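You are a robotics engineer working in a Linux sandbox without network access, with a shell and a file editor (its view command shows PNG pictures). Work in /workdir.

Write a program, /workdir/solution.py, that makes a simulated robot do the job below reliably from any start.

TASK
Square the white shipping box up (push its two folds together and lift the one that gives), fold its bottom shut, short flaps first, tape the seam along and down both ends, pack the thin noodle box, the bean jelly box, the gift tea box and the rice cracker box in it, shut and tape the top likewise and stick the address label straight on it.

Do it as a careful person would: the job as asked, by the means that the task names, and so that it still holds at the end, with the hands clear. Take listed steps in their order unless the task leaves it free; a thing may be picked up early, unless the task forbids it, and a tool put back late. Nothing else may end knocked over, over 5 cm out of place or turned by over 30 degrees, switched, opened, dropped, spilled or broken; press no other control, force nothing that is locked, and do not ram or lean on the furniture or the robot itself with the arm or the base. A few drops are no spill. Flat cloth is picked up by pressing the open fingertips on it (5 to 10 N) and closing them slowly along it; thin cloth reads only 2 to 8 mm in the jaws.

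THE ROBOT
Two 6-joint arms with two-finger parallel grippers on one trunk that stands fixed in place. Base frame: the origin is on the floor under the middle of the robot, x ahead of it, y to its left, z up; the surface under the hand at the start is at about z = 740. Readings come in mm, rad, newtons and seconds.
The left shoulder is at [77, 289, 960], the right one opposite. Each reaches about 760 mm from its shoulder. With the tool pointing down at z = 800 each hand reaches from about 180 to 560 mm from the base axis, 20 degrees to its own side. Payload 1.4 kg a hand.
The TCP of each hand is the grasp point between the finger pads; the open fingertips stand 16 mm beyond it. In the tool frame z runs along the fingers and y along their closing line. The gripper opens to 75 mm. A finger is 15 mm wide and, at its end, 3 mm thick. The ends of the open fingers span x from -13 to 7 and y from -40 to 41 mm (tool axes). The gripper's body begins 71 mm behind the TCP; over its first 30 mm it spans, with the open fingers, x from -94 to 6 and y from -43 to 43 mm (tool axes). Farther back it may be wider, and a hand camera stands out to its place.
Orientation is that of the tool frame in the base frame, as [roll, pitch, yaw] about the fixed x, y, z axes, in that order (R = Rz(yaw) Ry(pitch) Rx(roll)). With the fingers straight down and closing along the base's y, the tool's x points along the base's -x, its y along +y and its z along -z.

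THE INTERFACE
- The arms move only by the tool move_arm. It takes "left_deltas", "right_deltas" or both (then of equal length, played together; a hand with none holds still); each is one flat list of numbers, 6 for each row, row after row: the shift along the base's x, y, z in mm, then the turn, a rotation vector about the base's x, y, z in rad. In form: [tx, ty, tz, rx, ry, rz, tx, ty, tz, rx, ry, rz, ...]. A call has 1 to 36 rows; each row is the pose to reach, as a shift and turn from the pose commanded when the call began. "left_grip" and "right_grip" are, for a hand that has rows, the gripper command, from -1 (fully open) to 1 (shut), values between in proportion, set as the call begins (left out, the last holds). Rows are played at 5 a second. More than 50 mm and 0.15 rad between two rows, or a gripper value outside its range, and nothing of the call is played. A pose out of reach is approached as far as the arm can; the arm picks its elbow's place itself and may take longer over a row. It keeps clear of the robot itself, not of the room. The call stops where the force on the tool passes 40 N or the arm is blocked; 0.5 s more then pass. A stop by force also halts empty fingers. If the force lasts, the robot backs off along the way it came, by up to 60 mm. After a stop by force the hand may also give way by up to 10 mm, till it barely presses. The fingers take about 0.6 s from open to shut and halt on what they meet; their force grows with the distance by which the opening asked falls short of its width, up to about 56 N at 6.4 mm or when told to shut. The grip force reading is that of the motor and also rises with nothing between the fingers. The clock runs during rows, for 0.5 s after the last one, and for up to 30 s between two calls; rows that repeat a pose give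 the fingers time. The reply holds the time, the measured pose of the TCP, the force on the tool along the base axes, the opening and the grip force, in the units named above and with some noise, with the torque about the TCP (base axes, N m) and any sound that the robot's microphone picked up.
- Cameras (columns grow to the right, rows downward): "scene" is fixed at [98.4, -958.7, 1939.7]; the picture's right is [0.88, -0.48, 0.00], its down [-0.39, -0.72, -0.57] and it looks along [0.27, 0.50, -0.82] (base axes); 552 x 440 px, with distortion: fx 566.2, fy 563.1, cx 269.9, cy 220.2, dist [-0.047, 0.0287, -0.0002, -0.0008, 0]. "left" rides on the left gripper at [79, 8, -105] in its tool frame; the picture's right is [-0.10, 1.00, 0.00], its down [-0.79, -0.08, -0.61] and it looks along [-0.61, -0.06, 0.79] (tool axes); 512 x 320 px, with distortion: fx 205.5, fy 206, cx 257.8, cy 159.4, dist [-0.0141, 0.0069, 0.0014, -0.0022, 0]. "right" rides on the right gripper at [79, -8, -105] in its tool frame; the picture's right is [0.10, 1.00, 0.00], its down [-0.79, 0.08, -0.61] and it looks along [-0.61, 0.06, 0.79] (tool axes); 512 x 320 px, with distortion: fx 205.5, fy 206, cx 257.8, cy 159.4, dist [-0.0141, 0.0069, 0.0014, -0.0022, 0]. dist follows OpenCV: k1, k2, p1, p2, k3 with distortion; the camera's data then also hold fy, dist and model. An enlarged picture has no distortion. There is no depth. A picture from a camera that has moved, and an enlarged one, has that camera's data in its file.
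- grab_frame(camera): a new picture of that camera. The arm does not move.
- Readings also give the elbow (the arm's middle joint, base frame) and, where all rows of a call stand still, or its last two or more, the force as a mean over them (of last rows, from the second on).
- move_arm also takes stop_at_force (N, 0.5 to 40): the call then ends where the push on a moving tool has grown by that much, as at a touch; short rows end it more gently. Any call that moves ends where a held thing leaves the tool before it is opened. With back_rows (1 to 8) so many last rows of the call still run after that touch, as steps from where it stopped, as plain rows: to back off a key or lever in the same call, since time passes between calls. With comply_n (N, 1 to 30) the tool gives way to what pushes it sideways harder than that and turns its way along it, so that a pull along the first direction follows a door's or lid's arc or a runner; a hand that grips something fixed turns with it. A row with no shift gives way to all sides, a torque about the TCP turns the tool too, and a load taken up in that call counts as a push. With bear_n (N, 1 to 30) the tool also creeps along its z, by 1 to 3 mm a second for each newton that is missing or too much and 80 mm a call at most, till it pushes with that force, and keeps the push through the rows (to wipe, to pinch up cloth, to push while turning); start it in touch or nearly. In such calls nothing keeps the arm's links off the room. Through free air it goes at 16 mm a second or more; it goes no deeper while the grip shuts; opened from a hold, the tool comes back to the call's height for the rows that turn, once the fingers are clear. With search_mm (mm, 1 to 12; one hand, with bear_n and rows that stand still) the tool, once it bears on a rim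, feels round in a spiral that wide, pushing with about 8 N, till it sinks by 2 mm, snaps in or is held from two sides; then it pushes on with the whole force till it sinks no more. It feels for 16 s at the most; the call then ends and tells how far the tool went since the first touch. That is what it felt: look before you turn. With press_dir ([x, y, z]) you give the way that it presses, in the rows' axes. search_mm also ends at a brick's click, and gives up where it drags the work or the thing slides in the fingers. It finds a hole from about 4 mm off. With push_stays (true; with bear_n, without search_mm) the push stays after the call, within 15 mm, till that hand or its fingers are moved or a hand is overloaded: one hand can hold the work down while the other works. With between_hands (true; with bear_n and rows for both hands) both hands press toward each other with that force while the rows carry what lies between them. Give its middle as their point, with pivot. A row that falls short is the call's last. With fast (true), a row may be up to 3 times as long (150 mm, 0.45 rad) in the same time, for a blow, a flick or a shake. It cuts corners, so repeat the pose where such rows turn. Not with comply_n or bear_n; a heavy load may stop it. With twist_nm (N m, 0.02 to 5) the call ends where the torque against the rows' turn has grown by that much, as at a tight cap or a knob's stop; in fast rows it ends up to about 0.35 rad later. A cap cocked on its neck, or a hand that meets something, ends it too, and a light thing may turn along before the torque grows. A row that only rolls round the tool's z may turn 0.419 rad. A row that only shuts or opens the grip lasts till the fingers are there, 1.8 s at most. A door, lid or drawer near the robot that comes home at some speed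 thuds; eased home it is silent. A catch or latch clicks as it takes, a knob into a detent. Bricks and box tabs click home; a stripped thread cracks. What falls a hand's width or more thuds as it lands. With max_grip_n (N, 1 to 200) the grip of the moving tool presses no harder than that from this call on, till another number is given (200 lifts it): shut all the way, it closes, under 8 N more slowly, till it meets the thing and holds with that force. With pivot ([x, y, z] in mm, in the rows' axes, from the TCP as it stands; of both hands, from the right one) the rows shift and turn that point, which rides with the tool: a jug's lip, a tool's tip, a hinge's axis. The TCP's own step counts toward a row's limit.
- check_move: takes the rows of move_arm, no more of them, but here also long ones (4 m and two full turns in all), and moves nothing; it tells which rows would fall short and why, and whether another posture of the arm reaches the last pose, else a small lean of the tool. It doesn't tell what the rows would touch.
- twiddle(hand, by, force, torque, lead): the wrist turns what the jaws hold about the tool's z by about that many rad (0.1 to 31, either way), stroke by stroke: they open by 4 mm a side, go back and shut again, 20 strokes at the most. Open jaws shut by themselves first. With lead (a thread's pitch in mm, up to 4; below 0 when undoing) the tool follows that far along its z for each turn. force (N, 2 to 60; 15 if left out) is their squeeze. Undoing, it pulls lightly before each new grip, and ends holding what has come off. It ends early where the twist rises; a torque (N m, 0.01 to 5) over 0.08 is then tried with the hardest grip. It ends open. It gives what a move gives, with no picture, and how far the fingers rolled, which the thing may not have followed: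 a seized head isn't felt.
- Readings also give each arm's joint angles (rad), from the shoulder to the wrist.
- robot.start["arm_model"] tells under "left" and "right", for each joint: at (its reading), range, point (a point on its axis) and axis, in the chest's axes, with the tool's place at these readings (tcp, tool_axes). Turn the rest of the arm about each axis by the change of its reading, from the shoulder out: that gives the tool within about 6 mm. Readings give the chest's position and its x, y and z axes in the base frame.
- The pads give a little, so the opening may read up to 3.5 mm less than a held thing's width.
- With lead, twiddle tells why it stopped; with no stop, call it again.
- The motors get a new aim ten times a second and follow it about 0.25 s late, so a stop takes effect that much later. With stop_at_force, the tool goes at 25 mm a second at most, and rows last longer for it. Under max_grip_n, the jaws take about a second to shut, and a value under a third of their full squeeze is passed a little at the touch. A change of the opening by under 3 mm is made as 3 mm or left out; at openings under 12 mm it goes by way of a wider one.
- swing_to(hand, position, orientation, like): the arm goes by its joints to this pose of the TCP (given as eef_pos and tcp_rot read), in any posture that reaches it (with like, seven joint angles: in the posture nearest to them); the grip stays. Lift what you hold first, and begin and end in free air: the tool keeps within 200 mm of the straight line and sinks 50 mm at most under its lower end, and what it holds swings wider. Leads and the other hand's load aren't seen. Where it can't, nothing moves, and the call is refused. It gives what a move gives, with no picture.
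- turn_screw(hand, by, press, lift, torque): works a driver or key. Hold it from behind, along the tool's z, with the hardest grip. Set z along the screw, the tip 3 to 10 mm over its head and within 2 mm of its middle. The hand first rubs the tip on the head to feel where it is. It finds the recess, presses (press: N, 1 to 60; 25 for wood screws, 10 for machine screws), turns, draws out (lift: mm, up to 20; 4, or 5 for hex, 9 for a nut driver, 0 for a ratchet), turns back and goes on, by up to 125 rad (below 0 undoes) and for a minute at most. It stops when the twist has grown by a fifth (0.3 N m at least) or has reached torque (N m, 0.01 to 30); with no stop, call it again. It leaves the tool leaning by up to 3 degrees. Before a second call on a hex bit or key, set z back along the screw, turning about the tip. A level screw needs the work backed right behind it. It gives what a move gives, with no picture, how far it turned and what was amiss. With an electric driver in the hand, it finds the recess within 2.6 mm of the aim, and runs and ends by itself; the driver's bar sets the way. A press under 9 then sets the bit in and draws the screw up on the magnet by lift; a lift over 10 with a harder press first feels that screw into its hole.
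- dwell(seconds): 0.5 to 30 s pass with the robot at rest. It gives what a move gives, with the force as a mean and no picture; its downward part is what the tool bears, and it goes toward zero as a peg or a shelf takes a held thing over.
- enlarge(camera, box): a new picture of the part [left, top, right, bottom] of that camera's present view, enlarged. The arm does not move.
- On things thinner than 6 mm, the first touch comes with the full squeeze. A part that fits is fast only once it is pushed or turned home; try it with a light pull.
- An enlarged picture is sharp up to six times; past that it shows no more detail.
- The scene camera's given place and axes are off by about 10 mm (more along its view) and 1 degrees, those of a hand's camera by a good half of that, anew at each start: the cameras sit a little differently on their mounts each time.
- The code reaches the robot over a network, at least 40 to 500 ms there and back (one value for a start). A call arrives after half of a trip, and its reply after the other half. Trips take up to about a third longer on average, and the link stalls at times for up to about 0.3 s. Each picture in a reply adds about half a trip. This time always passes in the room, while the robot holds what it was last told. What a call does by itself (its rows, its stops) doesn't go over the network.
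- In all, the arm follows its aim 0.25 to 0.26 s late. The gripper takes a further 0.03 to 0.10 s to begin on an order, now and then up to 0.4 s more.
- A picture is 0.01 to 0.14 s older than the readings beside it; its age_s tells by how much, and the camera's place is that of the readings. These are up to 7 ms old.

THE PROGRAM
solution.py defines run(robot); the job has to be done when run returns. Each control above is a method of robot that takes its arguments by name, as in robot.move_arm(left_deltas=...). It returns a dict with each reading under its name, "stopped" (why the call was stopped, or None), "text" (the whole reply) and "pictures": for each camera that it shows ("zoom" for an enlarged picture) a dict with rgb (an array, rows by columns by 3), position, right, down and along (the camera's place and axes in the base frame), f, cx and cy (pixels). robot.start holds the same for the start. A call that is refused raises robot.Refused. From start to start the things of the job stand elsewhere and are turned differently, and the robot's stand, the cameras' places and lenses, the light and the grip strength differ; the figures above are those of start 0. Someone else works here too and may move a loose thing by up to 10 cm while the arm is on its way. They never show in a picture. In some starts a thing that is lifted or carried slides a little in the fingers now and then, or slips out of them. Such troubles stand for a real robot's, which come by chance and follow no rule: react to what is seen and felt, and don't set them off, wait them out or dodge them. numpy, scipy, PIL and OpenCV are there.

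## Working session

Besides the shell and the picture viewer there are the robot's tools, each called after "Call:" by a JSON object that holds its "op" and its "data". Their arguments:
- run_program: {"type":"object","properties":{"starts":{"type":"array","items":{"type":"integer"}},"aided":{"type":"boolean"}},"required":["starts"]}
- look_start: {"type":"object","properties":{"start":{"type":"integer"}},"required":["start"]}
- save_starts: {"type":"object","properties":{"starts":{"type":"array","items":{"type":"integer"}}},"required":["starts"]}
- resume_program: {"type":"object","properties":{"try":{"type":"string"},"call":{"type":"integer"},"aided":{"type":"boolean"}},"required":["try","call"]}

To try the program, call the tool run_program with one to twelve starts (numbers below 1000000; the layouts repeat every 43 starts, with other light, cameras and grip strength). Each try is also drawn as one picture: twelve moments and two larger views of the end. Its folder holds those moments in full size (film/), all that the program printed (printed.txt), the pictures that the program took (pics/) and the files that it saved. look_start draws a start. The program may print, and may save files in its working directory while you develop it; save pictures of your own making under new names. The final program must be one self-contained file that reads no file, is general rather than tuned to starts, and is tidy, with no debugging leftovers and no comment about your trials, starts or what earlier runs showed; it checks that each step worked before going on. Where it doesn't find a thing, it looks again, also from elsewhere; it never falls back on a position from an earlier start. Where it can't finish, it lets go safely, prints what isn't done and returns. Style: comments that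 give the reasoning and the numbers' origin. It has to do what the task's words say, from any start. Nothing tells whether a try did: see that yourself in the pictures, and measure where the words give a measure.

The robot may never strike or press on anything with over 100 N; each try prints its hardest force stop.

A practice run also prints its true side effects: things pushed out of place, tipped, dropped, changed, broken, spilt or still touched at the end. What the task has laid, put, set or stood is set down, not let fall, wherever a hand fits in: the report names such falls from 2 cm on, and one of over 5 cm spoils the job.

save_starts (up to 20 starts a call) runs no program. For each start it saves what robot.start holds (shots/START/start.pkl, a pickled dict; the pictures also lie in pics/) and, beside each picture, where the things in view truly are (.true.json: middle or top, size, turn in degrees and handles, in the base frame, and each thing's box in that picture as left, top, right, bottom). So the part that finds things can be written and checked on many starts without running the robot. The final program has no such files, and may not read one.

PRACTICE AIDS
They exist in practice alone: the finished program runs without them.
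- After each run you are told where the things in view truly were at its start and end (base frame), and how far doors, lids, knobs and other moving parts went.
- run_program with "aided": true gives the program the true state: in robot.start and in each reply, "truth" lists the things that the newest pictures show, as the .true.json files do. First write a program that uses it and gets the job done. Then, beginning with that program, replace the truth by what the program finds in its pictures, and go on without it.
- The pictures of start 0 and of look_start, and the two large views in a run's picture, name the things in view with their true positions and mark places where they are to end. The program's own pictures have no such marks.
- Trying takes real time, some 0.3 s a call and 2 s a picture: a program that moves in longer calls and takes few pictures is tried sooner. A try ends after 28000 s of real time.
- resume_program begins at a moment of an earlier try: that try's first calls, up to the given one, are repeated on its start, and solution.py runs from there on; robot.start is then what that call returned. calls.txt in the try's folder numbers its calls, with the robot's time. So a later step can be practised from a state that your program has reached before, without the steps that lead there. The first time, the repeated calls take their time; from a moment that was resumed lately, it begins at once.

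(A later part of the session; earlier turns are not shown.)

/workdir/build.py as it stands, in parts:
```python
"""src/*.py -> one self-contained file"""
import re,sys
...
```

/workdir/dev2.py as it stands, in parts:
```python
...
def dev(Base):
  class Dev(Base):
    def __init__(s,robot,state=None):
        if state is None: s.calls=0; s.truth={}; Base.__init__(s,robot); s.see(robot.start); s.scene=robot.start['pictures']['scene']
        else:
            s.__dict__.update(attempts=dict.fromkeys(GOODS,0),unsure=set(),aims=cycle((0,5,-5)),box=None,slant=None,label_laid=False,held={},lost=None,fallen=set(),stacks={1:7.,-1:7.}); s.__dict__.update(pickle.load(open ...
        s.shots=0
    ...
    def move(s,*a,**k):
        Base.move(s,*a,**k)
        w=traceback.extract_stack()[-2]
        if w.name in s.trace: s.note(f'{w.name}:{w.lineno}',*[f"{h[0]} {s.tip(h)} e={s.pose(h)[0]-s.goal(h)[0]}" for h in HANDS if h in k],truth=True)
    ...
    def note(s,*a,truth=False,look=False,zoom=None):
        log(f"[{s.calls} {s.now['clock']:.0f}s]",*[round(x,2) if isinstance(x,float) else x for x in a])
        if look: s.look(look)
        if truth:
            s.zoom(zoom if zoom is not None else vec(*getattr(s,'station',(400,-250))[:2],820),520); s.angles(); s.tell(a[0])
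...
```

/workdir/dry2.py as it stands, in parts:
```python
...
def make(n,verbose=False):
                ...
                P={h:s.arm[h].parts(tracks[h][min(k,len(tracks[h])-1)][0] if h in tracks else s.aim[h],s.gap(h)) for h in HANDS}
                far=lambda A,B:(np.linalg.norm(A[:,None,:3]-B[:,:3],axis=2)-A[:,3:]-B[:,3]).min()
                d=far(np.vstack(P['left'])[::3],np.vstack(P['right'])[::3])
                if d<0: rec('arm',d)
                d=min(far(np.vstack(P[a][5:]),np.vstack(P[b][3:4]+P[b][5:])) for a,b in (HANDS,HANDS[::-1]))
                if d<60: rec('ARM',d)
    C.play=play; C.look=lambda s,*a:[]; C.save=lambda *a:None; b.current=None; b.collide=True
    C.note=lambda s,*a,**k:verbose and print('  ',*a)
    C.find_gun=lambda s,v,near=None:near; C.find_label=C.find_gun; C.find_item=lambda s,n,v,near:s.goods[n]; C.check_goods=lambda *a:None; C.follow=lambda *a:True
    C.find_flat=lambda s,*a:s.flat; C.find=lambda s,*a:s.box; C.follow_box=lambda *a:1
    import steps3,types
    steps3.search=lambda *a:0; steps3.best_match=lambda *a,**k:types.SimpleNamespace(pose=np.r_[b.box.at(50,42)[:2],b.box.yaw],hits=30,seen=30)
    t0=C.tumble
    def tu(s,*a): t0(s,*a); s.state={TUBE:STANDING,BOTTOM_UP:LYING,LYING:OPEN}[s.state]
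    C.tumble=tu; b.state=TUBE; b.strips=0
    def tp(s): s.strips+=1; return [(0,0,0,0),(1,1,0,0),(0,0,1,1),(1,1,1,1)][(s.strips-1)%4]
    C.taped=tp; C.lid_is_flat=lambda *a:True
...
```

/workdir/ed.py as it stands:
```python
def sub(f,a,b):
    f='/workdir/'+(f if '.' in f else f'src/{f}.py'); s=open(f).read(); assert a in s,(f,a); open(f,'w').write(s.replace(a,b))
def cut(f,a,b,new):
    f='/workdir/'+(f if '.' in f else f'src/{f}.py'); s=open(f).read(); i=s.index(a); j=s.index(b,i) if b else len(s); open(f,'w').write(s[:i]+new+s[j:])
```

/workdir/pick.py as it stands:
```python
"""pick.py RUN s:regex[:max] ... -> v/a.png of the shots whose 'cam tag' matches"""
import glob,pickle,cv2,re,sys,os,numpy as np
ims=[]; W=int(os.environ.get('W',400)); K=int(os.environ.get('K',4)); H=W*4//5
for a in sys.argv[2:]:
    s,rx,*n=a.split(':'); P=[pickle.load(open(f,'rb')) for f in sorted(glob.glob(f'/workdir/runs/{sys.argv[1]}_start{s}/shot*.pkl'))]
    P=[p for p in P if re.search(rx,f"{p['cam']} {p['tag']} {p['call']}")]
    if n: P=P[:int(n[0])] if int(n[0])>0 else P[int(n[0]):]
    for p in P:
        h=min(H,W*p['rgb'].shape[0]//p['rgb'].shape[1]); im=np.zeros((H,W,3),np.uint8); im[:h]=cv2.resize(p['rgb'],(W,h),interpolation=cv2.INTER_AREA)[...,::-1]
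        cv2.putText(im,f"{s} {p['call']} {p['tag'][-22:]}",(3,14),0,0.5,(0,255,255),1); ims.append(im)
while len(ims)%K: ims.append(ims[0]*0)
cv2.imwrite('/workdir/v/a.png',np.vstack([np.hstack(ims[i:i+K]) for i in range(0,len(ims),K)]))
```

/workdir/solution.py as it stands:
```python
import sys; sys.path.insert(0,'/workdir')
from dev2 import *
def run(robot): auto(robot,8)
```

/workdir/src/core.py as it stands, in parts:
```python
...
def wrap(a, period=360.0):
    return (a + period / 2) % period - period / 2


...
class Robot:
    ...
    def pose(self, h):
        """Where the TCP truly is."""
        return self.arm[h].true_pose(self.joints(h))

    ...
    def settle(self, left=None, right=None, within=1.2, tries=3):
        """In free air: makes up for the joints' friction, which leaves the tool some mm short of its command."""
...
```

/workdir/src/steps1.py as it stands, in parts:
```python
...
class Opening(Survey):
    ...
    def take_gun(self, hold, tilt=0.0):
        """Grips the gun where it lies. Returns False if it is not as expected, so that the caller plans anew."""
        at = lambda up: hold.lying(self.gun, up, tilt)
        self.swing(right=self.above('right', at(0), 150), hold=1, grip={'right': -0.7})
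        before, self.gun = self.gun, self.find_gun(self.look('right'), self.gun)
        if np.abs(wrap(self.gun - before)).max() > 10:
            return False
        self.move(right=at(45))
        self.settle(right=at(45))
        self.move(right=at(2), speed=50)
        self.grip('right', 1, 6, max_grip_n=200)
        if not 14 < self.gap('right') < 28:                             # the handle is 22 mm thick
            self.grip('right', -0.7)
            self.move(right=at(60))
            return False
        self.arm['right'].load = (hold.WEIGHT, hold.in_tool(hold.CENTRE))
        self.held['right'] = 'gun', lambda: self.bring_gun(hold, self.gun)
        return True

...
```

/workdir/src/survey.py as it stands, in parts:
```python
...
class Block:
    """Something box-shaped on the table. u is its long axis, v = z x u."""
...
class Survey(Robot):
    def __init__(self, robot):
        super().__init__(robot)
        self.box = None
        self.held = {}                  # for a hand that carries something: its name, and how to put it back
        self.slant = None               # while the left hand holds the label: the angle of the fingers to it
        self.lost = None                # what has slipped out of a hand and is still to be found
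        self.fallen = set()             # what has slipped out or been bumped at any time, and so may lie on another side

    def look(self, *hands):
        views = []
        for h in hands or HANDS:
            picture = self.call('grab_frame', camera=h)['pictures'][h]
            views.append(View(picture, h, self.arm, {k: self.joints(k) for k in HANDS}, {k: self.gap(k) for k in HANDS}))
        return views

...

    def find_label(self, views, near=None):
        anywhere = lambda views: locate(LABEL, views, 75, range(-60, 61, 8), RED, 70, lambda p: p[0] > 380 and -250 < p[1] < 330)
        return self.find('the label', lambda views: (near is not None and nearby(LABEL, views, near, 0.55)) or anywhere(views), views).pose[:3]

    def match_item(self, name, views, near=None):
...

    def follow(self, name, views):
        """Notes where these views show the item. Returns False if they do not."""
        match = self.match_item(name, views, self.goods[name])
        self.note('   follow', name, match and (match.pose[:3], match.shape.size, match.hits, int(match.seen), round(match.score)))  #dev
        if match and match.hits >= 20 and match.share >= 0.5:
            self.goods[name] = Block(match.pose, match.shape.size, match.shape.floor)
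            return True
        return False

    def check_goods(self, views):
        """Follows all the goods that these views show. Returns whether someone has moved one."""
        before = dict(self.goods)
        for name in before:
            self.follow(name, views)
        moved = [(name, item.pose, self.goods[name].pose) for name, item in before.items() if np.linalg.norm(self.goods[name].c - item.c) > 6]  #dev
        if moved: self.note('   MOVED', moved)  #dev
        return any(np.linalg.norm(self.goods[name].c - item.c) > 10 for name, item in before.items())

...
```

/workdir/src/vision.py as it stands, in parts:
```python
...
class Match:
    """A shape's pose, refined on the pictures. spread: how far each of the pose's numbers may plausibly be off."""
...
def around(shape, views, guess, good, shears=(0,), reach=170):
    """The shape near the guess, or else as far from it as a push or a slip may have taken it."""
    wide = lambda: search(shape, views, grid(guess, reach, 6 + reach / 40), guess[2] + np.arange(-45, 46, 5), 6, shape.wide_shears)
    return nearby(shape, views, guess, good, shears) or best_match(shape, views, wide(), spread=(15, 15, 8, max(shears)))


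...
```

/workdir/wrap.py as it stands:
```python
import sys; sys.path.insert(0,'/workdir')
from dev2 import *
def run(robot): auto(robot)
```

```bash
cd /workdir && grep -a -v -E ' box$|ang |find the carton' runs/090_start109/log.txt | cut -c1-200 | head -70; grep -a "let_go.* r \|take.* r .*" runs/090_start109/moves.txt | sed -n '1,14p' | cut -c1-130;  grep -a "let_go:18. r " runs/090_start109/moves.txt | cut -c1-130
```

```text
from /workdir/runs/089_start109/s7.ck
== 8 packing
[327 643s]    follow thin noodle box (array([498.3, 201.7,  54.9]), (140, 48, 28), 127, 224, 58)
[327 643s]    follow bean jelly box (array([312. , 235.9,  35.5]), (130, 40, 30), 44, 110, 1)
[327 643s]    follow gift tea box (array([325.1,  56.7, 180.2]), (100, 52, 40), 94, 162, 45)
[327 643s]    follow rice cracker box (array([318.1, 138.3, 177.5]), (90, 54, 40), 70, 142, 23)
[330 643s] hand_on thin noodle box (1, np.float64(0.0), np.float64(-0.0), np.float64(-0.0), np.float64(0.0)) [360. -25.   0.]
[333 654s]    follow thin noodle box (array([498.8, 203.3,  55.5]), (140, 48, 28), 38, 41, 26)
[338 658s]    follow thin noodle box (array([499.4, 205.2,  55.3]), (140, 48, 28), 32, 40, 20)
[341 663s] gripped thin noodle box 47.5 48.0
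[354 680s] put_in thin noodle box (1, np.float64(0.0), np.float64(0.0), np.float64(0.0), np.float64(0.0))
[357 687s]    follow thin noodle box (array([359.9, -23.6,   0.2]), (140, 48, 28), 42, 49, 27)
[360 688s]    follow thin noodle box (array([287. ,  -9.8,   0.4]), (140, 48, 28), 16, 23, 9)
[374 712s]    follow thin noodle box (array([285. , -13.1, 181.3]), (140, 48, 28), 58, 128, 17)
[374 712s]    follow bean jelly box (array([312.1, 236. ,  35.2]), (130, 40, 30), 43, 110, 1)
[374 712s]    follow gift tea box (array([324.4,  56.5, 179.9]), (100, 52, 40), 83, 157, 35)
[374 712s]    follow rice cracker box (array([318.4, 136.2,   1.4]), (90, 54, 40), 69, 143, 23)
[377 712s] put_in thin noodle box (1, np.float64(0.0), np.float64(0.0), np.float64(0.0), np.float64(0.0))
[380 727s]    follow thin noodle box (array([288.1, -10. ,  -0.1]), (140, 48, 28), 16, 23, 9)
[394 750s]    follow thin noodle box (array([285.2, -13.5,   1.4]), (140, 48, 28), 58, 125, 17)
[394 750s]    follow bean jelly box (array([312.2, 235. ,  36. ]), (130, 40, 30), 47, 108, 6)
[394 750s]    follow gift tea box (array([325. ,  56.3,   0. ]), (100, 52, 40), 86, 156, 38)
[394 750s]    follow rice cracker box (array([317.7, 138.9, 176.8]), (90, 54, 40), 66, 142, 20)
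[397 750s] put_in thin noodle box (1, np.float64(0.0), np.float64(0.0), np.float64(0.0), np.float64(0.0))
[400 766s]    follow thin noodle box (array([287.4,  -9.7,   0.2]), (140, 48, 28), 15, 23, 8)
[414 789s]    follow thin noodle box (array([285. , -13.6, 181.8]), (140, 48, 28), 57, 127, 16)
[414 789s]    follow bean jelly box (array([310.1, 239.1,  28.5]), (130, 40, 30), 42, 108, 2)
[414 789s]    follow gift tea box (array([324.8,  56.4, 179.9]), (100, 52, 40), 83, 159, 35)
[414 789s]    follow rice cracker box (array([317.3, 139.9,  -2.2]), (90, 54, 40), 66, 141, 20)
[417 789s] put_in thin noodle box (1, np.float64(0.0), np.float64(0.0), np.float64(0.0), np.float64(0.0))
[420 804s]    follow thin noodle box (array([287.3,  -9.5,   0.2]), (140, 48, 28), 15, 23, 8)
[434 828s]    follow thin noodle box (array([253.2, -13.7,   1.9]), (140, 48, 28), 43, 92, 12)
[434 828s]    follow bean jelly box (array([315. , 231. ,  33.3]), (130, 40, 30), 35, 107, 1)
[434 828s]    follow gift tea box (array([325.2,  56.4, 179.8]), (100, 52, 40), 80, 156, 32)
[434 828s]    follow rice cracker box (array([317.8, 138.5, 177.3]), (90, 54, 40), 64, 141, 18)
[437 828s] put_in thin noodle box (1, np.float64(0.0), np.float64(0.0), np.float64(0.0), np.float64(0.0))
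[440 844s]    follow thin noodle box (array([287.2,  -9.6,   0.2]), (140, 48, 28), 14, 23, 7)
[454 867s]    follow thin noodle box (array([285.2, -13.1, 181.1]), (140, 48, 28), 57, 125, 17)
[454 867s]    follow bean jelly box (array([314.7, 230.8,  32.8]), (130, 40, 30), 40, 112, 4)
[454 867s]    follow gift tea box (array([325. ,  56.4, 179.8]), (100, 52, 40), 81, 160, 31)
[454 867s]    follow rice cracker box (array([317.8, 138.6, 177.2]), (90, 54, 40), 68, 142, 21)
[457 867s] put_in gift tea box (-1, np.float64(0.0), np.float64(-0.0), np.float64(0.0), np.float64(0.0))
[460 886s]    follow gift tea box (array([325.8,  59.3, 179.4]), (100, 52, 40), 38, 46, 24)
[464 888s]    follow gift tea box (array([325.5,  58.9, 179.5]), (100, 52, 40), 37, 46, 23)
[467 894s] gripped gift tea box 51.6 52.0
[482 916s] packed gift tea box {'far': np.float64(47.0), 'near': 7.0}
      true [([279, -20, 754], -1, 0), ([314, 222, 755], -149, 0), ([421, -245, 767], 86, 0), ([315, 130, 760], 1, 0)]
[488 918s] hand_on bean jelly box (1, np.float64(0.0), np.float64(-0.0), np.float64(-0.0), np.float64(0.0)) [360.  55.   0.]
[491 926s]    follow bean jelly box (array([317.9, 232.1,  32.9]), (130, 40, 30), 29, 36, 18)
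[494 928s]    follow bean jelly box (array([318.3, 232.8,  33.1]), (130, 40, 30), 29, 36, 18)
[496 933s] gripped bean jelly box 39.6 40.0
[512 950s] put_in bean jelly box (1, np.float64(0.0), np.float64(0.0), np.float64(0.0), np.float64(0.0))
[515 957s]    follow bean jelly box (array([358.4,  57.4,  -0.6]), (130, 40, 30), 43, 50, 28)
[520 961s]    follow bean jelly box (array([359.2,  57. ,  -0.9]), (130, 40, 30), 43, 50, 28)
[523 966s] gripped bean jelly box 39.6 40.0
FAILED Trouble('stopped in row 5 (right hand): the held thing left the tool; the commanded pose is now the measured one') attempt:414 pack:276 put_in:222 take:166 move:361 play:291 break_off:304
[524 969s] end
[538 996s] colour inside 0.0
[551 1012s]    find the bean jelly box (array([357.6,  52.2,   0. ,   0. ]), 93, 188, 26)
[554 1016s]    find the bean jelly box (array([358.2,  51. ,  -0.4,   0. ]), 55, 100, 21)
[557 1016s] put_in bean jelly box (1, np.float64(0.0), np.float64(0.0), np.float64(0.0), np.float64(0.0))
[560 1023s]    follow bean jelly box (array([358.6,  55.7,  -0.3]), (130, 40, 30), 44, 50, 29)
[563 1025s]    follow bean jelly box (array([358.9,  55.3,  -0.4]), (130, 40, 30), 45, 50, 30)
[566 1031s] gripped bean jelly box 39.6 40.0
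[581 1052s] packed bean jelly box {'far': np.float64(47.0), 'near': np.float64(37.0)}
      true [([279, -20, 754], -1, 0), ([359, -241, 762], -93, 0), ([422, -245, 767], 87, 0), ([315, 130, 760], 1, 0)]
[587 1055s] hand_on rice cracker box (-1, np.float64(0.0), np.float64(0.0), np.float64(-0.0), np.float64(0.0)) [ 380.   55. -180.]
[590 1060s]    follow rice cracker box (array([319.2, 138.9, 182.3]), (90, 54, 40), 33, 46, 19)
[593 1062s]    follow rice cracker box (array([320.1, 139.8, 182.3]), (90, 54, 40), 34, 46, 20)
[596 1068s] gripped rice cracker box 51.8 54.0
355 684.1 take:147 r tip=[301.4 -79.8 958.1] d=[ 0.1 -0.6 -0.8] F=[-3.3 -3.5 -2.1] g=66.0 
356 686.7 take:148 r tip=[358.5 -25.  810. ] d=[-1.7 -0.3  1.3] F=[3.9 2.6 0.5] g=66.0 
358 687.8 take:151 r tip=[359.2 -23.  790.3] d=[-0.9  0.4  2.3] F=[-0.5 -0.4  1.9] g=66.0 
359 688.5 take:152 r tip=[359.9 -23.6 787.6] d=[-1.3  0.5  1.8] F=[-2.6 -2.6  1. ] g=66.0 
378 724.0 take:147 r tip=[300.1 -79.1 959.2] d=[-1.3 -1.8 -0.3] F=[-1.7 -1.8 -1.3] g=66.0 
379 726.6 take:148 r tip=[362.4 -21.3 810.6] d=[2.  1.8 2.3] F=[0.1 0.3 0.8] g=66.0 
398 762.9 take:147 r tip=[303.6 -79.8 958.8] d=[ 2.1 -1.7 -0.3] F=[ 0.1 -0.2 -0.6] g=65.8 
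399 765.5 take:148 r tip=[361.5 -22.7 813.1] d=[0.3 1.  4.9] F=[-0.1 -0.3  0.3] g=65.8 
418 801.9 take:147 r tip=[302.3 -75.1 961.3] d=[0.9 2.2 2.1] F=[2.3 0.9 0.3] g=65.8 
419 804.5 take:148 r tip=[362.1 -21.  812.3] d=[1.8 2.4 3.6] F=[ 2.3  1.1 -0.2] g=65.8 
438 841.0 take:147 r tip=[300.6 -77.9 959.1] d=[-0.7  0.2 -0. ] F=[-1.1 -1.3 -1.2] g=66.2 
439 843.6 take:148 r tip=[361.1 -21.2 811.5] d=[0.7 2.1 3.3] F=[-1.  -1.   0.9] g=66.2 
458 883.3 take:147 r tip=[260.2 -31.1 960.6] d=[0.7 0.5 1.2] F=[2.8 3.  1.5] g=70.1 
459 885.9 take:148 r tip=[325.5  56.2 822.9] d=[0.3 0.4 2.8] F=[ 0.  -1.2  0.8] g=70.1 
```

```bash
cd /workdir && python3 - <<'E'
from ed import *
cut('survey','    def follow(self, name, views):','    def check_goods(self, views):','''    def follow(self, name, views):
        """Notes where these views show the item. Returns whether they show it plainly."""
        match = self.match_item(name, views, self.goods[name])
        self.note('   follow', name, match and (match.pose[:3], match.shape.size, match.hits, int(match.seen), round(match.score)))  #dev
        shows = lambda hits, share: match and match.hits >= hits and match.share >= share
        if shows(20, 0.5) or name in self.strayed and shows(12, 0.35):  # half hidden, it is still a better guess than the old place
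            self.goods[name] = Block(match.pose, match.shape.size, match.shape.floor)
        return shows(20, 0.5)

''')
import re,glob
for f in glob.glob('src/*.py'):
    s=open(f).read(); open(f,'w').write(s.replace('self.fallen','self.strayed'))
sub('survey','''self.strayed = set()             # what has slipped out or been bumped at any time, and so may lie on another side''','''self.strayed = set()            # what has slipped out or been missed at any time, and so may lie anywhere and on its side''')
sub('dev2.py','fallen=set()','strayed=set()')
E
grep -n "fallen" dry2.py src/*.py | cut -c1-140; grep -a "let_go:1[0-9]* r " runs/090_start109/moves.txt | awk 'NR%3==1' | cut -c1-130; tail -12 runs/090_start109/log.txt | cut -c1-200
```

```text
src/steps3.py:241:    def find_fallen(self, name):
src/steps3.py:261:        self.note('fallen inside', item.pose, item.size, item.c[2], match.share, hold)  #dev
src/steps3.py:271:                self.find_fallen(self.lost)
479 910.6 let_go:192 r tip=[ 432.4 -232.2  772.5] d=[-2.   0.8  0.5] F=[-0.2  0.4  0.9] g=51.6 
578 1047.3 let_go:192 r tip=[ 373.2 -230.   759.5] d=[-0.3  0.4 -0.9] F=[-1.6 -0.1  0.7] g=39.6 
635 1116.7 let_go:192 r tip=[ 373.5 -229.9  800.9] d=[-0.8  1.   0.3] F=[-0.4 -0.6  0.9] g=51.8 
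683 1184.2 let_go:192 r tip=[ 433.9 -233.1  800.1] d=[-2.5  0.5 -0.2] F=[0.5 0.6 0.5] g=47.5 
[661 1154s] box
   ang  backT=1 backW=91 frontT=0 leftB=90 leftT=1 leftW=89 ('box', [303.0, -241.0, 792.0], 86.0, 90)
[664 1154s]    find the carton (array([ 403.2, -232.6,  -92. ,    0. ]), 144, 292, 44)
[664 1154s] put_in thin noodle box (1, np.float64(0.0), np.float64(0.0), np.float64(0.0), np.float64(0.0))
[667 1162s]    follow thin noodle box (array([287.1, -10.5,   0.9]), (140, 48, 28), 48, 50, 33)
[670 1164s]    follow thin noodle box (array([287.6, -10.6,   0.8]), (140, 48, 28), 45, 48, 31)
[673 1170s] gripped thin noodle box 47.5 48.0
[686 1189s] packed thin noodle box {'far': np.float64(75.0), 'near': np.float64(77.0)}
   ang  backB=90 backT=1 backW=91 frontB=90 frontT=0 leftT=1 leftW=89 rightT=-0 rightW=89 ('box', [302.0, -241.0, 792.0], 86.0, 90)
      true [([421, -246, 801], 86, 0), ([359, -241, 762], -93, 0), ([422, -245, 767], 87, 0), ([356, -239, 797], 87, 0)]
## checkpoint s8 call 689 t 1191.9
DONE
```

```bash
cd /workdir && python3 - <<'E'
from ed import *
sub('steps1','''        self.settle(right=at(45))
        self.move(right=at(2), speed=50)''','''        self.settle(right=at(45))
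        if self.gun_has_moved():
            return False
        self.move(right=at(2), speed=50)''')
sub('survey','''    def find_label(self, views, near=None):''','''    def gun_has_moved(self):
        """A last look from just over the gun. It shows only a part of it, so another pose has to fit plainly better to count."""
        views = self.look('right')
        known, best = Match(GUN, views, self.gun), around(GUN, views, self.gun, 0.6)
        self.note('   last look', known.pose[:3] - self.gun, known.hits, int(known.seen), best.pose[:3] - self.gun, round(best.score - known.score))  #dev
        if best.share < 0.5 or best.score < known.score + 5 or np.abs(wrap(best.pose[:3] - self.gun)).max() < 12:
            return False
        self.gun = best.pose[:3]
        return True

    def find_label(self, views, near=None):''')
sub('dry2.py',"C.follow=lambda *a:True","C.follow=lambda *a:True; C.gun_has_moved=lambda *a:False")
E
timeout 300 python3 dry2.py 0 5 2>&1 | tail -3; cp wrap.py solution.py; cp -r src src_091
W=400 K=4 python3 pick.py 089 '112:^scene.*smooth:-1' '116:^scene.*smooth:-1' '48:^scene.*smooth:-1' '62:^scene.*smooth:-1' '70:^scene.*smooth:-1' '49:^scene.*smooth:-1' '45:^scene.*smooth:-1' '58:^scene.*smooth:-1' '46:^scene.*smooth:-1' '56:^scene.*smooth:-1'
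```

```text
0 ok 1218 [ 400. -245.  -90.] [ 291.8 -702.9    3. ] 2hn pn pj pt hc pc   (8s)
5 ok 1295 [ 400. -255.  -90.] [ 297.8 -716.5    3. ] 2pj ht pt hc pc tn hn pn  let_go:192 l noodle -8; let_go:196 l noodle 1 (8s)
```

View /workdir/v/a.png

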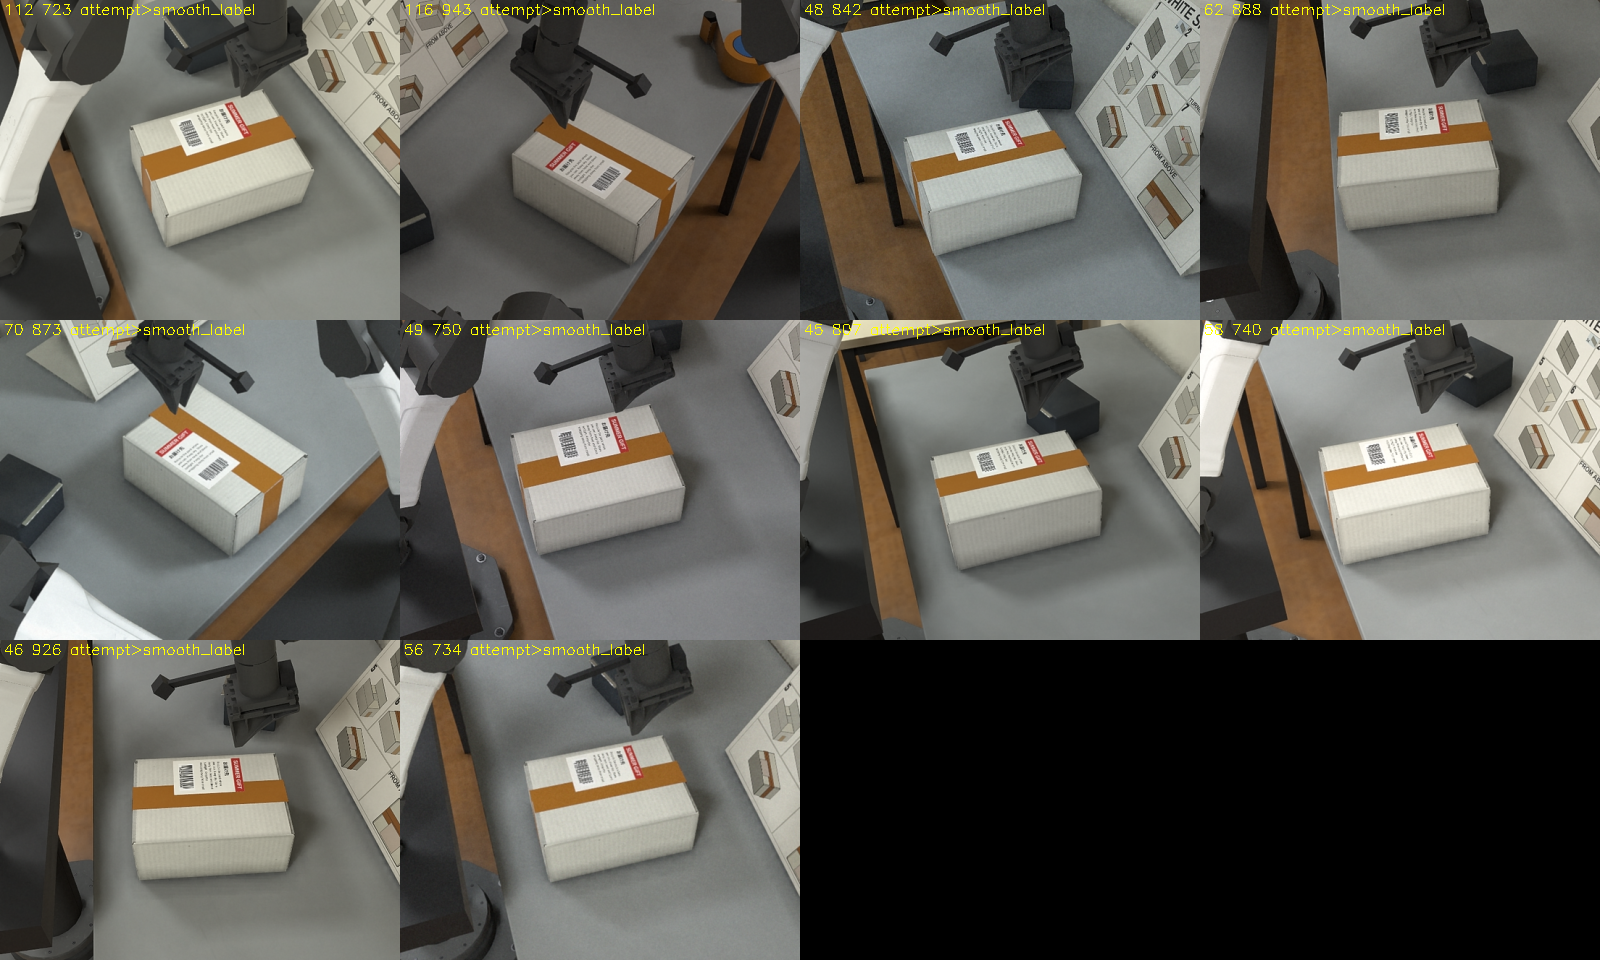

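```bash
cd /workdir
cat solution.py
```

```text
import sys; sys.path.insert(0,'/workdir')
from dev2 import *
def run(robot): auto(robot)
```

Call:
{"op": "run_program", "data": {"starts": [86,87,90,93,94,96,97,98,100,102,103,104], "aided": true}}

```text
start 86: the program ran to its end; ended at 1575 s after 786 calls; force stops 0; side effects: none; picture: runs/091_start86/film.png
truly, at the start (base frame, mm): white shipping box middle [407.0, -203.0, 742.0], turned -99.0 degrees; thin noodle box middle [559.0, 148.0, 754.0], turned -15.0 degrees; white shipping box inside top [363.0, -196.0, 828.0], turned -99.0 degrees; bean jelly box middle [393.0, -26.0, 755.0], turned -8.0 degrees; gift tea box middle [407.0, 55.0, 760.0], turned -1.0 degrees; rice cracker box middle [396.0, 154.0, 760.0], turned -90.0 degrees; address label middle [597.0, -10.0, 815.0], turned -67.0 degrees; white shipping box left bottom flap middle [324.0, -154.0, 749.0], turned to 0.0 degrees (shut 90.0, open 0.0); white shipping box front bottom flap middle [315.0, -188.0, 742.0], turned to 0.0 degrees (shut 90.0, open 0.0); white shipping box left wall middle [413.0, -168.0, 749.0], turned to 2.0 degrees (shut 90.0, open 0.0); white shipping box back bottom flap middle [287.0, -355.0, 752.0], turned to 0.0 degrees (shut 90.0, open 0.0); white shipping box back wall middle [380.0, -371.0, 752.0], turned to 178.0 degrees (shut 90.0, open 0.0); white shipping box left top flap middle [502.0, -183.0, 749.0], turned to 0.0 degrees (shut 90.0, open 0.0); white shipping box front top flap middle [500.0, -218.0, 742.0], turned to 0.0 degrees (shut 90.0, open 0.0); white shipping box right bottom flap middle [285.0, -391.0, 745.0], turned to -0.0 degrees (shut 90.0, open 0.0); white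 shipping box right wall middle [374.0, -405.0, 745.0], turned to 2.0 degrees (shut 90.0, open 0.0)
truly, at the end (base frame, mm): white shipping box middle [404.0, -331.0, 792.0], turned 175.0 degrees; address label middle [415.0, -204.0, 845.0], turned -95.0 degrees; blue tape gun middle [462.0, -657.0, 769.0], turned 2.0 degrees; white shipping box front top flap middle [408.0, -288.0, 843.0], turned to 90.1 degrees (shut 90.0, open 0.0); white shipping box right top flap middle [333.0, -237.0, 839.0], turned to 89.9 degrees (shut 90.0, open 0.0); white shipping box left top flap middle [490.0, -251.0, 839.0], turned to 89.9 degrees (shut 90.0, open 0.0); white shipping box front bottom flap middle [408.0, -288.0, 742.0], turned to 90.0 degrees (shut 90.0, open 0.0); white shipping box back top flap middle [415.0, -201.0, 843.0], turned to 90.2 degrees (shut 90.0, open 0.0); white shipping box right wall middle [290.0, -233.0, 792.0], turned to 89.7 degrees (shut 90.0, open 0.0); white shipping box left wall middle [533.0, -255.0, 792.0], turned to 89.7 degrees (shut 90.0, open 0.0)
truly, parts that move: white shipping box left bottom flap turns from 90 (shut) to 0 (open) degrees: 0 at the start, 0 to 96.9 on the way, 89.7 at the end; white shipping box front bottom flap turns from 90 (shut) to 0 (open) degrees: 0 at the start, 0 to 90.3 on the way, 90 at the end; white shipping box left wall turns from 90 (shut) to 0 (open) degrees: 2 at the start, 2 to 135 on the way, 89.7 at the end; white shipping box back bottom flap turns from 90 (shut) to 0 (open) degrees: 0 at the start, -0.1 to 90.3 on the way, 90 at the end; white shipping box back wall turns from 90 (shut) to 0 (open) degrees: 178 at the start, 45 to 178 on the way, 90.3 at the end; white shipping box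 left top flap turns from 90 (shut) to 0 (open) degrees: 0 at the start, 0 to 104 on the way, 89.9 at the end; white shipping box front top flap turns from 90 (shut) to 0 (open) degrees: 0 at the start, -1.2 to 90.3 on the way, 90.1 at the end; white shipping box right bottom flap turns from 90 (shut) to 0 (open) degrees: -0 at the start, -0 to 103.8 on the way, 89.7 at the end

start 87: the program ran to its end; ended at 1487 s after 861 calls; force stops 0; side effects: none; picture: runs/091_start87/film.png
truly, at the start (base frame, mm): white shipping box middle [440.0, -65.0, 742.0], turned -90.0 degrees; thin noodle box middle [561.0, 299.0, 754.0], turned 87.0 degrees; white shipping box inside top [395.0, -65.0, 828.0], turned -90.0 degrees; bean jelly box middle [492.0, 275.0, 755.0], turned 95.0 degrees; gift tea box middle [454.0, 138.0, 760.0], turned -148.0 degrees; rice cracker box middle [305.0, 336.0, 760.0], turned -66.0 degrees; address label middle [575.0, 150.0, 815.0], turned -90.0 degrees; white shipping box front bottom flap middle [346.0, -65.0, 742.0], turned to 0.0 degrees (shut 90.0, open 0.0); white shipping box left bottom flap middle [350.0, -30.0, 749.0], turned to 0.0 degrees (shut 90.0, open 0.0); white shipping box left wall middle [440.0, -30.0, 749.0], turned to 2.0 degrees (shut 90.0, open 0.0); white shipping box back bottom flap middle [346.0, -235.0, 752.0], turned to 0.0 degrees (shut 90.0, open 0.0); white shipping box back wall middle [440.0, -235.0, 752.0], turned to 178.0 degrees (shut 90.0, open 0.0); white shipping box right bottom flap middle [350.0, -270.0, 745.0], turned to -0.0 degrees (shut 90.0, open 0.0); white shipping box left top flap middle [530.0, -30.0, 749.0], turned to 0.0 degrees (shut 90.0, open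 0.0); white shipping box right wall middle [440.0, -270.0, 745.0], turned to 2.0 degrees (shut 90.0, open 0.0); white shipping box front top flap middle [534.0, -65.0, 742.0], turned to 0.0 degrees (shut 90.0, open 0.0)
truly, at the end (base frame, mm): white shipping box middle [411.0, -314.0, 792.0], turned 176.0 degrees; address label middle [420.0, -189.0, 845.0], turned -95.0 degrees; blue tape gun middle [470.0, -497.0, 769.0], turned 10.0 degrees; white shipping box front top flap middle [414.0, -271.0, 843.0], turned to 90.1 degrees (shut 90.0, open 0.0); white shipping box right top flap middle [339.0, -222.0, 839.0], turned to 89.8 degrees (shut 90.0, open 0.0); white shipping box left top flap middle [496.0, -234.0, 839.0], turned to 89.9 degrees (shut 90.0, open 0.0); white shipping box front bottom flap middle [414.0, -271.0, 742.0], turned to 90.0 degrees (shut 90.0, open 0.0); white shipping box right wall middle [296.0, -218.0, 792.0], turned to 89.7 degrees (shut 90.0, open 0.0); white shipping box back top flap middle [420.0, -184.0, 843.0], turned to 90.1 degrees (shut 90.0, open 0.0); white shipping box left wall middle [539.0, -237.0, 792.0], turned to 89.7 degrees (shut 90.0, open 0.0)
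truly, parts that move: white shipping box front bottom flap turns from 90 (shut) to 0 (open) degrees: 0 at the start, 0 to 90.3 on the way, 90 at the end; white shipping box left bottom flap turns from 90 (shut) to 0 (open) degrees: 0 at the start, 0 to 95.1 on the way, 89.7 at the end; white shipping box left wall turns from 90 (shut) to 0 (open) degrees: 2 at the start, 2 to 135 on the way, 89.7 at the end; white shipping box back bottom flap turns from 90 (shut) to 0 (open) degrees: 0 at the start, 0 to 90.3 on the way, 90 at the end; white shipping box back wall turns from 90 (shut) to 0 (open) degrees: 178 at the start, 45 to 178 on the way, 90.3 at the end; white shipping box right bottom flap turns from 90 (shut) to 0 (open) degrees: -0 at the start, -0 to 105.9 on the way, 89.7 at the end; white shipping box left top flap turns from 90 (shut) to 0 (open) degrees: 0 at the start, 0 to 103.7 on the way, 89.9 at the end; white shipping box right wall turns from 90 (shut) to 0 (open) degrees: 2 at the start, 2 to 135 on the way, 89.7 at the end

start 90: the program ran to its end; ended at 618 s after 307 calls; force stops 0; side effects: none; picture: runs/091_start90/film.png
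truly, at the start (base frame, mm): white shipping box middle [461.0, -236.0, 742.0], turned -78.0 degrees; thin noodle box middle [654.0, 105.0, 754.0], turned 172.0 degrees; white shipping box inside top [417.0, -245.0, 828.0], turned -78.0 degrees; bean jelly box middle [566.0, 243.0, 755.0], turned -169.0 degrees; gift tea box middle [514.0, -11.0, 760.0], turned -47.0 degrees; rice cracker box middle [389.0, -20.0, 760.0], turned 130.0 degrees; address label middle [675.0, -54.0, 815.0], turned -74.0 degrees; white shipping box left bottom flap middle [365.0, -220.0, 749.0], turned to 0.0 degrees (shut 90.0, open 0.0); white shipping box front bottom flap middle [369.0, -255.0, 742.0], turned to 0.0 degrees (shut 90.0, open 0.0); white shipping box left wall middle [453.0, -201.0, 749.0], turned to 2.0 degrees (shut 90.0, open 0.0); white shipping box back bottom flap middle [404.0, -421.0, 752.0], turned to 0.0 degrees (shut 90.0, open 0.0); white shipping box left top flap middle [541.0, -183.0, 749.0], turned to 0.0 degrees (shut 90.0, open 0.0); white shipping box back wall middle [496.0, -402.0, 752.0], turned to 178.0 degrees (shut 90.0, open 0.0); white shipping box front top flap middle [552.0, -216.0, 742.0], turned to 0.0 degrees (shut 90.0, open 0.0); white shipping box back top flap middle [588.0, -382.0, 752.0], turned to 0.0 degrees (shut 90.0, open 0.0)
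truly, at the end (base frame, mm): white shipping box middle [346.0, -277.0, 876.0], turned -90.0 degrees; thin noodle box middle [654.0, 105.0, 754.0], turned 172.0 degrees; white shipping box inside top [433.0, -277.0, 921.0], turned -90.0 degrees; bean jelly box middle [566.0, 243.0, 755.0], turned -169.0 degrees; gift tea box middle [514.0, -11.0, 760.0], turned -47.0 degrees; rice cracker box middle [389.0, -20.0, 760.0], turned 130.0 degrees; address label middle [675.0, -54.0, 815.0], turned -74.0 degrees; white shipping box right wall middle [434.0, -399.0, 876.0], turned to 89.8 degrees (shut 90.0, open 0.0); white shipping box right bottom flap middle [433.0, -356.0, 925.0], turned to 87.6 degrees (shut 90.0, open 0.0); white shipping box front bottom flap middle [380.0, -277.0, 954.0], turned to 52.3 degrees (shut 90.0, open 0.0); white shipping box right top flap middle [433.0, -399.0, 787.0], turned to -0.0 degrees (shut 90.0, open 0.0); white shipping box back bottom flap middle [486.0, -277.0, 953.0], turned to 52.5 degrees (shut 90.0, open 0.0); blue tape gun middle [318.0, -767.0, 769.0], turned 8.0 degrees; white shipping box back wall middle [520.0, -277.0, 876.0], turned to 90.2 degrees (shut 90.0, open 0.0); white shipping box front top flap middle [346.0, -277.0, 783.0], turned to -0.3 degrees (shut 90.0, open 0.0); white shipping box left bottom flap middle [433.0, -198.0, 925.0], turned to 87.6 degrees (shut 90.0, open 0.0)
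truly, parts that move: white shipping box left bottom flap turns from 90 (shut) to 0 (open) degrees: 0 at the start, 0 to 99.4 on the way, 87.6 at the end; white shipping box front bottom flap turns from 90 (shut) to 0 (open) degrees: 0 at the start, -0.4 to 90.3 on the way, 52.3 at the end; white shipping box left wall turns from 90 (shut) to 0 (open) degrees: 2 at the start, 2 to 135 on the way, 89.8 at the end; white shipping box back bottom flap turns from 90 (shut) to 0 (open) degrees: 0 at the start, 0 to 90.3 on the way, 52.5 at the end; white shipping box left top flap turns from 90 (shut) to 0 (open) degrees: 0 at the start, 0 to 0 on the way, 0 at the end; white shipping box back wall turns from 90 (shut) to 0 (open) degrees: 178 at the start, 45 to 178 on the way, 90.2 at the end; white shipping box front top flap turns from 90 (shut) to 0 (open) degrees: 0 at the start, -0.6 to 1.3 on the way, -0.3 at the end; white shipping box back top flap turns from 90 (shut) to 0 (open) degrees: 0 at the start, 0 to 2.2 on the way, 1.6 at the end
Trouble with taping the bottom: stopped in row 7 (right hand): the held thing left the tool; the commanded pose is now the measured one
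Trouble with taping the bottom: the tape gun is not to be seen
Trouble with taping the bottom: the tape gun is not to be seen
Trouble with taping the bottom: the tape gun is not to be seen

start 93: the program ran to its end; ended at 1502 s after 801 calls; force stops 0; side effects: none; picture: runs/091_start93/film.png
truly, at the start (base frame, mm): white shipping box middle [457.0, -307.0, 742.0], turned -68.0 degrees; thin noodle box middle [522.0, 159.0, 754.0], turned -94.0 degrees; white shipping box inside top [416.0, -324.0, 828.0], turned -68.0 degrees; bean jelly box middle [450.0, -38.0, 755.0], turned 62.0 degrees; gift tea box middle [414.0, 150.0, 760.0], turned -7.0 degrees; rice cracker box middle [359.0, 34.0, 760.0], turned -89.0 degrees; address label middle [617.0, -22.0, 815.0], turned -90.0 degrees; white shipping box left bottom flap middle [361.0, -308.0, 749.0], turned to 0.0 degrees (shut 90.0, open 0.0); white shipping box left wall middle [444.0, -275.0, 749.0], turned to 2.0 degrees (shut 90.0, open 0.0); white shipping box front bottom flap middle [370.0, -342.0, 742.0], turned to 0.0 degrees (shut 90.0, open 0.0); white shipping box left top flap middle [528.0, -241.0, 749.0], turned to 0.0 degrees (shut 90.0, open 0.0); white shipping box front top flap middle [544.0, -273.0, 742.0], turned to 0.0 degrees (shut 90.0, open 0.0); white shipping box back bottom flap middle [433.0, -500.0, 752.0], turned to 0.0 degrees (shut 90.0, open 0.0); white shipping box back wall middle [520.0, -465.0, 752.0], turned to 178.0 degrees (shut 90.0, open 0.0); white shipping box back top flap middle [607.0, -430.0, 752.0], turned to 0.0 degrees (shut 90.0, open 0.0); label feeder middle [643.0, -23.0, 777.0], turned -90.0 degrees
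truly, at the end (base frame, mm): white shipping box middle [385.0, -361.0, 792.0], turned 175.0 degrees; address label middle [395.0, -232.0, 845.0], turned -95.0 degrees; white shipping box front top flap middle [389.0, -318.0, 843.0], turned to 90.1 degrees (shut 90.0, open 0.0); blue tape gun middle [504.0, -686.0, 769.0], turned 16.0 degrees; white shipping box right top flap middle [314.0, -267.0, 839.0], turned to 89.9 degrees (shut 90.0, open 0.0); white shipping box left top flap middle [470.0, -282.0, 839.0], turned to 89.9 degrees (shut 90.0, open 0.0); white shipping box front bottom flap middle [389.0, -318.0, 742.0], turned to 90.0 degrees (shut 90.0, open 0.0); white shipping box back top flap middle [395.0, -231.0, 843.0], turned to 90.1 degrees (shut 90.0, open 0.0); white shipping box right wall middle [271.0, -263.0, 792.0], turned to 89.4 degrees (shut 90.0, open 0.0); white shipping box left wall middle [513.0, -285.0, 792.0], turned to 89.4 degrees (shut 90.0, open 0.0)
truly, parts that move: white shipping box left bottom flap turns from 90 (shut) to 0 (open) degrees: 0 at the start, 0 to 105.4 on the way, 89.7 at the end; white shipping box left wall turns from 90 (shut) to 0 (open) degrees: 2 at the start, 2 to 135 on the way, 89.4 at the end; white shipping box front bottom flap turns from 90 (shut) to 0 (open) degrees: 0 at the start, -1.4 to 90.3 on the way, 90 at the end; white shipping box left top flap turns from 90 (shut) to 0 (open) degrees: 0 at the start, 0 to 104.1 on the way, 89.9 at the end; white shipping box front top flap turns from 90 (shut) to 0 (open) degrees: 0 at the start, -1.4 to 90.3 on the way, 90.1 at the end; white shipping box back bottom flap turns from 90 (shut) to 0 (open) degrees: 0 at the start, 0 to 90.3 on the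 way, 90 at the end; white shipping box back wall turns from 90 (shut) to 0 (open) degrees: 178 at the start, 45 to 178 on the way, 90.6 at the end; white shipping box back top flap turns from 90 (shut) to 0 (open) degrees: 0 at the start, -0.3 to 90.3 on the way, 90.1 at the end

start 94: the program ran to its end; ended at 1545 s after 818 calls; force stops 0; side effects: none; picture: runs/091_start94/film.png
truly, at the start (base frame, mm): white shipping box middle [447.0, -252.0, 742.0], turned -108.0 degrees; thin noodle box middle [452.0, 276.0, 754.0], turned 167.0 degrees; white shipping box inside top [405.0, -238.0, 828.0], turned -108.0 degrees; bean jelly box middle [426.0, -40.0, 755.0], turned -8.0 degrees; gift tea box middle [378.0, 38.0, 760.0], turned -7.0 degrees; rice cracker box middle [370.0, 136.0, 760.0], turned -20.0 degrees; address label middle [562.0, 60.0, 815.0], turned -107.0 degrees; white shipping box front bottom flap middle [358.0, -224.0, 742.0], turned to 0.0 degrees (shut 90.0, open 0.0); white shipping box left bottom flap middle [372.0, -191.0, 749.0], turned to 0.0 degrees (shut 90.0, open 0.0); white shipping box back bottom flap middle [307.0, -385.0, 752.0], turned to 0.0 degrees (shut 90.0, open 0.0); white shipping box left wall middle [458.0, -218.0, 749.0], turned to 2.0 degrees (shut 90.0, open 0.0); white shipping box right bottom flap middle [300.0, -420.0, 745.0], turned to -0.0 degrees (shut 90.0, open 0.0); white shipping box back wall middle [396.0, -414.0, 752.0], turned to 178.0 degrees (shut 90.0, open 0.0); white shipping box right wall middle [385.0, -448.0, 745.0], turned to 2.0 degrees (shut 90.0, open 0.0); white shipping box left top flap middle [544.0, -246.0, 749.0], turned to 0.0 degrees (shut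 90.0, open 0.0); white shipping box front top flap middle [537.0, -280.0, 742.0], turned to 0.0 degrees (shut 90.0, open 0.0)
truly, at the end (base frame, mm): white shipping box middle [409.0, -340.0, 792.0], turned 176.0 degrees; address label middle [421.0, -212.0, 845.0], turned -94.0 degrees; white shipping box front top flap middle [413.0, -296.0, 843.0], turned to 90.1 degrees (shut 90.0, open 0.0); blue tape gun middle [537.0, -679.0, 769.0], turned 5.0 degrees; white shipping box right top flap middle [336.0, -247.0, 839.0], turned to 89.9 degrees (shut 90.0, open 0.0); white shipping box left top flap middle [493.0, -259.0, 839.0], turned to 89.9 degrees (shut 90.0, open 0.0); white shipping box front bottom flap middle [413.0, -296.0, 742.0], turned to 90.0 degrees (shut 90.0, open 0.0); white shipping box right wall middle [293.0, -244.0, 792.0], turned to 89.2 degrees (shut 90.0, open 0.0); white shipping box back top flap middle [417.0, -209.0, 843.0], turned to 90.1 degrees (shut 90.0, open 0.0)
truly, parts that move: white shipping box front bottom flap turns from 90 (shut) to 0 (open) degrees: 0 at the start, -1.3 to 90.3 on the way, 90 at the end; white shipping box left bottom flap turns from 90 (shut) to 0 (open) degrees: 0 at the start, 0 to 104.9 on the way, 89.7 at the end; white shipping box back bottom flap turns from 90 (shut) to 0 (open) degrees: 0 at the start, -0.1 to 90.3 on the way, 90 at the end; white shipping box left wall turns from 90 (shut) to 0 (open) degrees: 2 at the start, 2 to 135 on the way, 89.2 at the end; white shipping box right bottom flap turns from 90 (shut) to 0 (open) degrees: -0 at the start, -0 to 109 on the way, 89.7 at the end; white shipping box back wall turns from 90 (shut) to 0 (open) degrees: 178 at the start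, 45 to 178 on the way, 90.8 at the end; white shipping box right wall turns from 90 (shut) to 0 (open) degrees: 2 at the start, 2 to 135 on the way, 89.2 at the end; white shipping box left top flap turns from 90 (shut) to 0 (open) degrees: 0 at the start, 0 to 103.9 on the way, 89.9 at the end
Trouble with packing: stopped in row 2 (left hand): the held thing left the tool; the commanded pose is now the measured one

start 96: the program ran to its end; ended at 4264 s after 2262 calls; force stops 0; side effects: none; picture: runs/091_start96/film.png
truly, at the start (base frame, mm): white shipping box middle [349.0, -160.0, 742.0], turned -60.0 degrees; thin noodle box middle [376.0, 233.0, 754.0], turned 94.0 degrees; white shipping box inside top [310.0, -182.0, 828.0], turned -60.0 degrees; bean jelly box middle [349.0, 37.0, 755.0], turned -176.0 degrees; gift tea box middle [253.0, 143.0, 760.0], turned -60.0 degrees; rice cracker box middle [259.0, 290.0, 760.0], turned -1.0 degrees; address label middle [513.0, 51.0, 815.0], turned -97.0 degrees; white shipping box left wall middle [331.0, -130.0, 749.0], turned to 2.0 degrees (shut 90.0, open 0.0); white shipping box left bottom flap middle [253.0, -174.0, 749.0], turned to 0.0 degrees (shut 90.0, open 0.0); white shipping box front bottom flap middle [267.0, -207.0, 742.0], turned to 0.0 degrees (shut 90.0, open 0.0); white shipping box left top flap middle [410.0, -85.0, 749.0], turned to 0.0 degrees (shut 90.0, open 0.0); white shipping box front top flap middle [430.0, -113.0, 742.0], turned to 0.0 degrees (shut 90.0, open 0.0); white shipping box back wall middle [433.0, -307.0, 752.0], turned to 178.0 degrees (shut 90.0, open 0.0); white shipping box back bottom flap middle [352.0, -354.0, 752.0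], turned to 0.0 degrees (shut 90.0, open 0.0); white shipping box back top flap middle [515.0, -261.0, 752.0], turned to 0.0 degrees (shut 90.0, open 0.0); white shipping box right bottom flap middle [373.0, -383.0, 745.0], turned to -0.0 degrees (shut 90.0, open 0.0)
truly, at the end (base frame, mm): white shipping box middle [315.0, -246.0, 792.0], turned 90.0 degrees; thin noodle box middle [436.0, -243.0, 761.0], turned -91.0 degrees; bean jelly box middle [370.0, -230.0, 762.0], turned -90.0 degrees; gift tea box middle [338.0, -87.0, 760.0], turned 2.0 degrees; rice cracker box middle [433.0, -243.0, 795.0], turned 90.0 degrees; address label middle [513.0, 51.0, 815.0], turned -97.0 degrees; white shipping box left top flap middle [401.0, -367.0, 882.0], turned to 1.2 degrees (shut 90.0, open 0.0); white shipping box left wall middle [401.0, -368.0, 792.0], turned to 89.5 degrees (shut 90.0, open 0.0); blue tape gun middle [279.0, -713.0, 769.0], turned 1.0 degrees; white shipping box front top flap middle [315.0, -246.0, 886.0], turned to 0.2 degrees (shut 90.0, open 0.0); white shipping box back top flap middle [488.0, -246.0, 886.0], turned to 0.1 degrees (shut 90.0, open 0.0); white shipping box left bottom flap middle [401.0, -324.0, 746.0], turned to 89.9 degrees (shut 90.0, open 0.0); white shipping box back wall middle [488.0, -246.0, 792.0], turned to 90.5 degrees (shut 90.0, open 0.0); white shipping box front bottom flap middle [358.0, -246.0, 742.0], turned to 90.2 degrees (shut 90.0, open 0.0); white shipping box back bottom flap middle [445.0, -246.0, 742.0], turned to 90.2 degrees (shut 90.0, open 0.0); white shipping box right top flap middle [402.0, -125.0, 882.0], turned to 1.5 degrees (shut 90.0, open 0.0)
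truly, parts that move: white shipping box left wall turns from 90 (shut) to 0 (open) degrees: 2 at the start, 2 to 135 on the way, 89.5 at the end; white shipping box left bottom flap turns from 90 (shut) to 0 (open) degrees: 0 at the start, 0 to 98.1 on the way, 89.9 at the end; white shipping box front bottom flap turns from 90 (shut) to 0 (open) degrees: 0 at the start, 0 to 90.3 on the way, 90.2 at the end; white shipping box left top flap turns from 90 (shut) to 0 (open) degrees: 0 at the start, 0 to 3.4 on the way, 1.2 at the end; white shipping box front top flap turns from 90 (shut) to 0 (open) degrees: 0 at the start, -0.7 to 1.5 on the way, 0.2 at the end; white shipping box back wall turns from 90 (shut) to 0 (open) degrees: 178 at the start, 45 to 178 on the way, 90.5 at the end; white shipping box back bottom flap turns from 90 (shut) to 0 (open) degrees: 0 at the start, -0.3 to 90.3 on the way, 90.2 at the end; white shipping box back top flap turns from 90 (shut) to 0 (open) degrees: 0 at the start, 0 to 2.4 on the way, 0.1 at the end
Trouble with packing: the hands do not get at the gift tea box
Trouble with packing: the hands do not get at the gift tea box
Trouble with packing: the hands do not get at the gift tea box
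Trouble with packing: the hands do not get at the gift tea box

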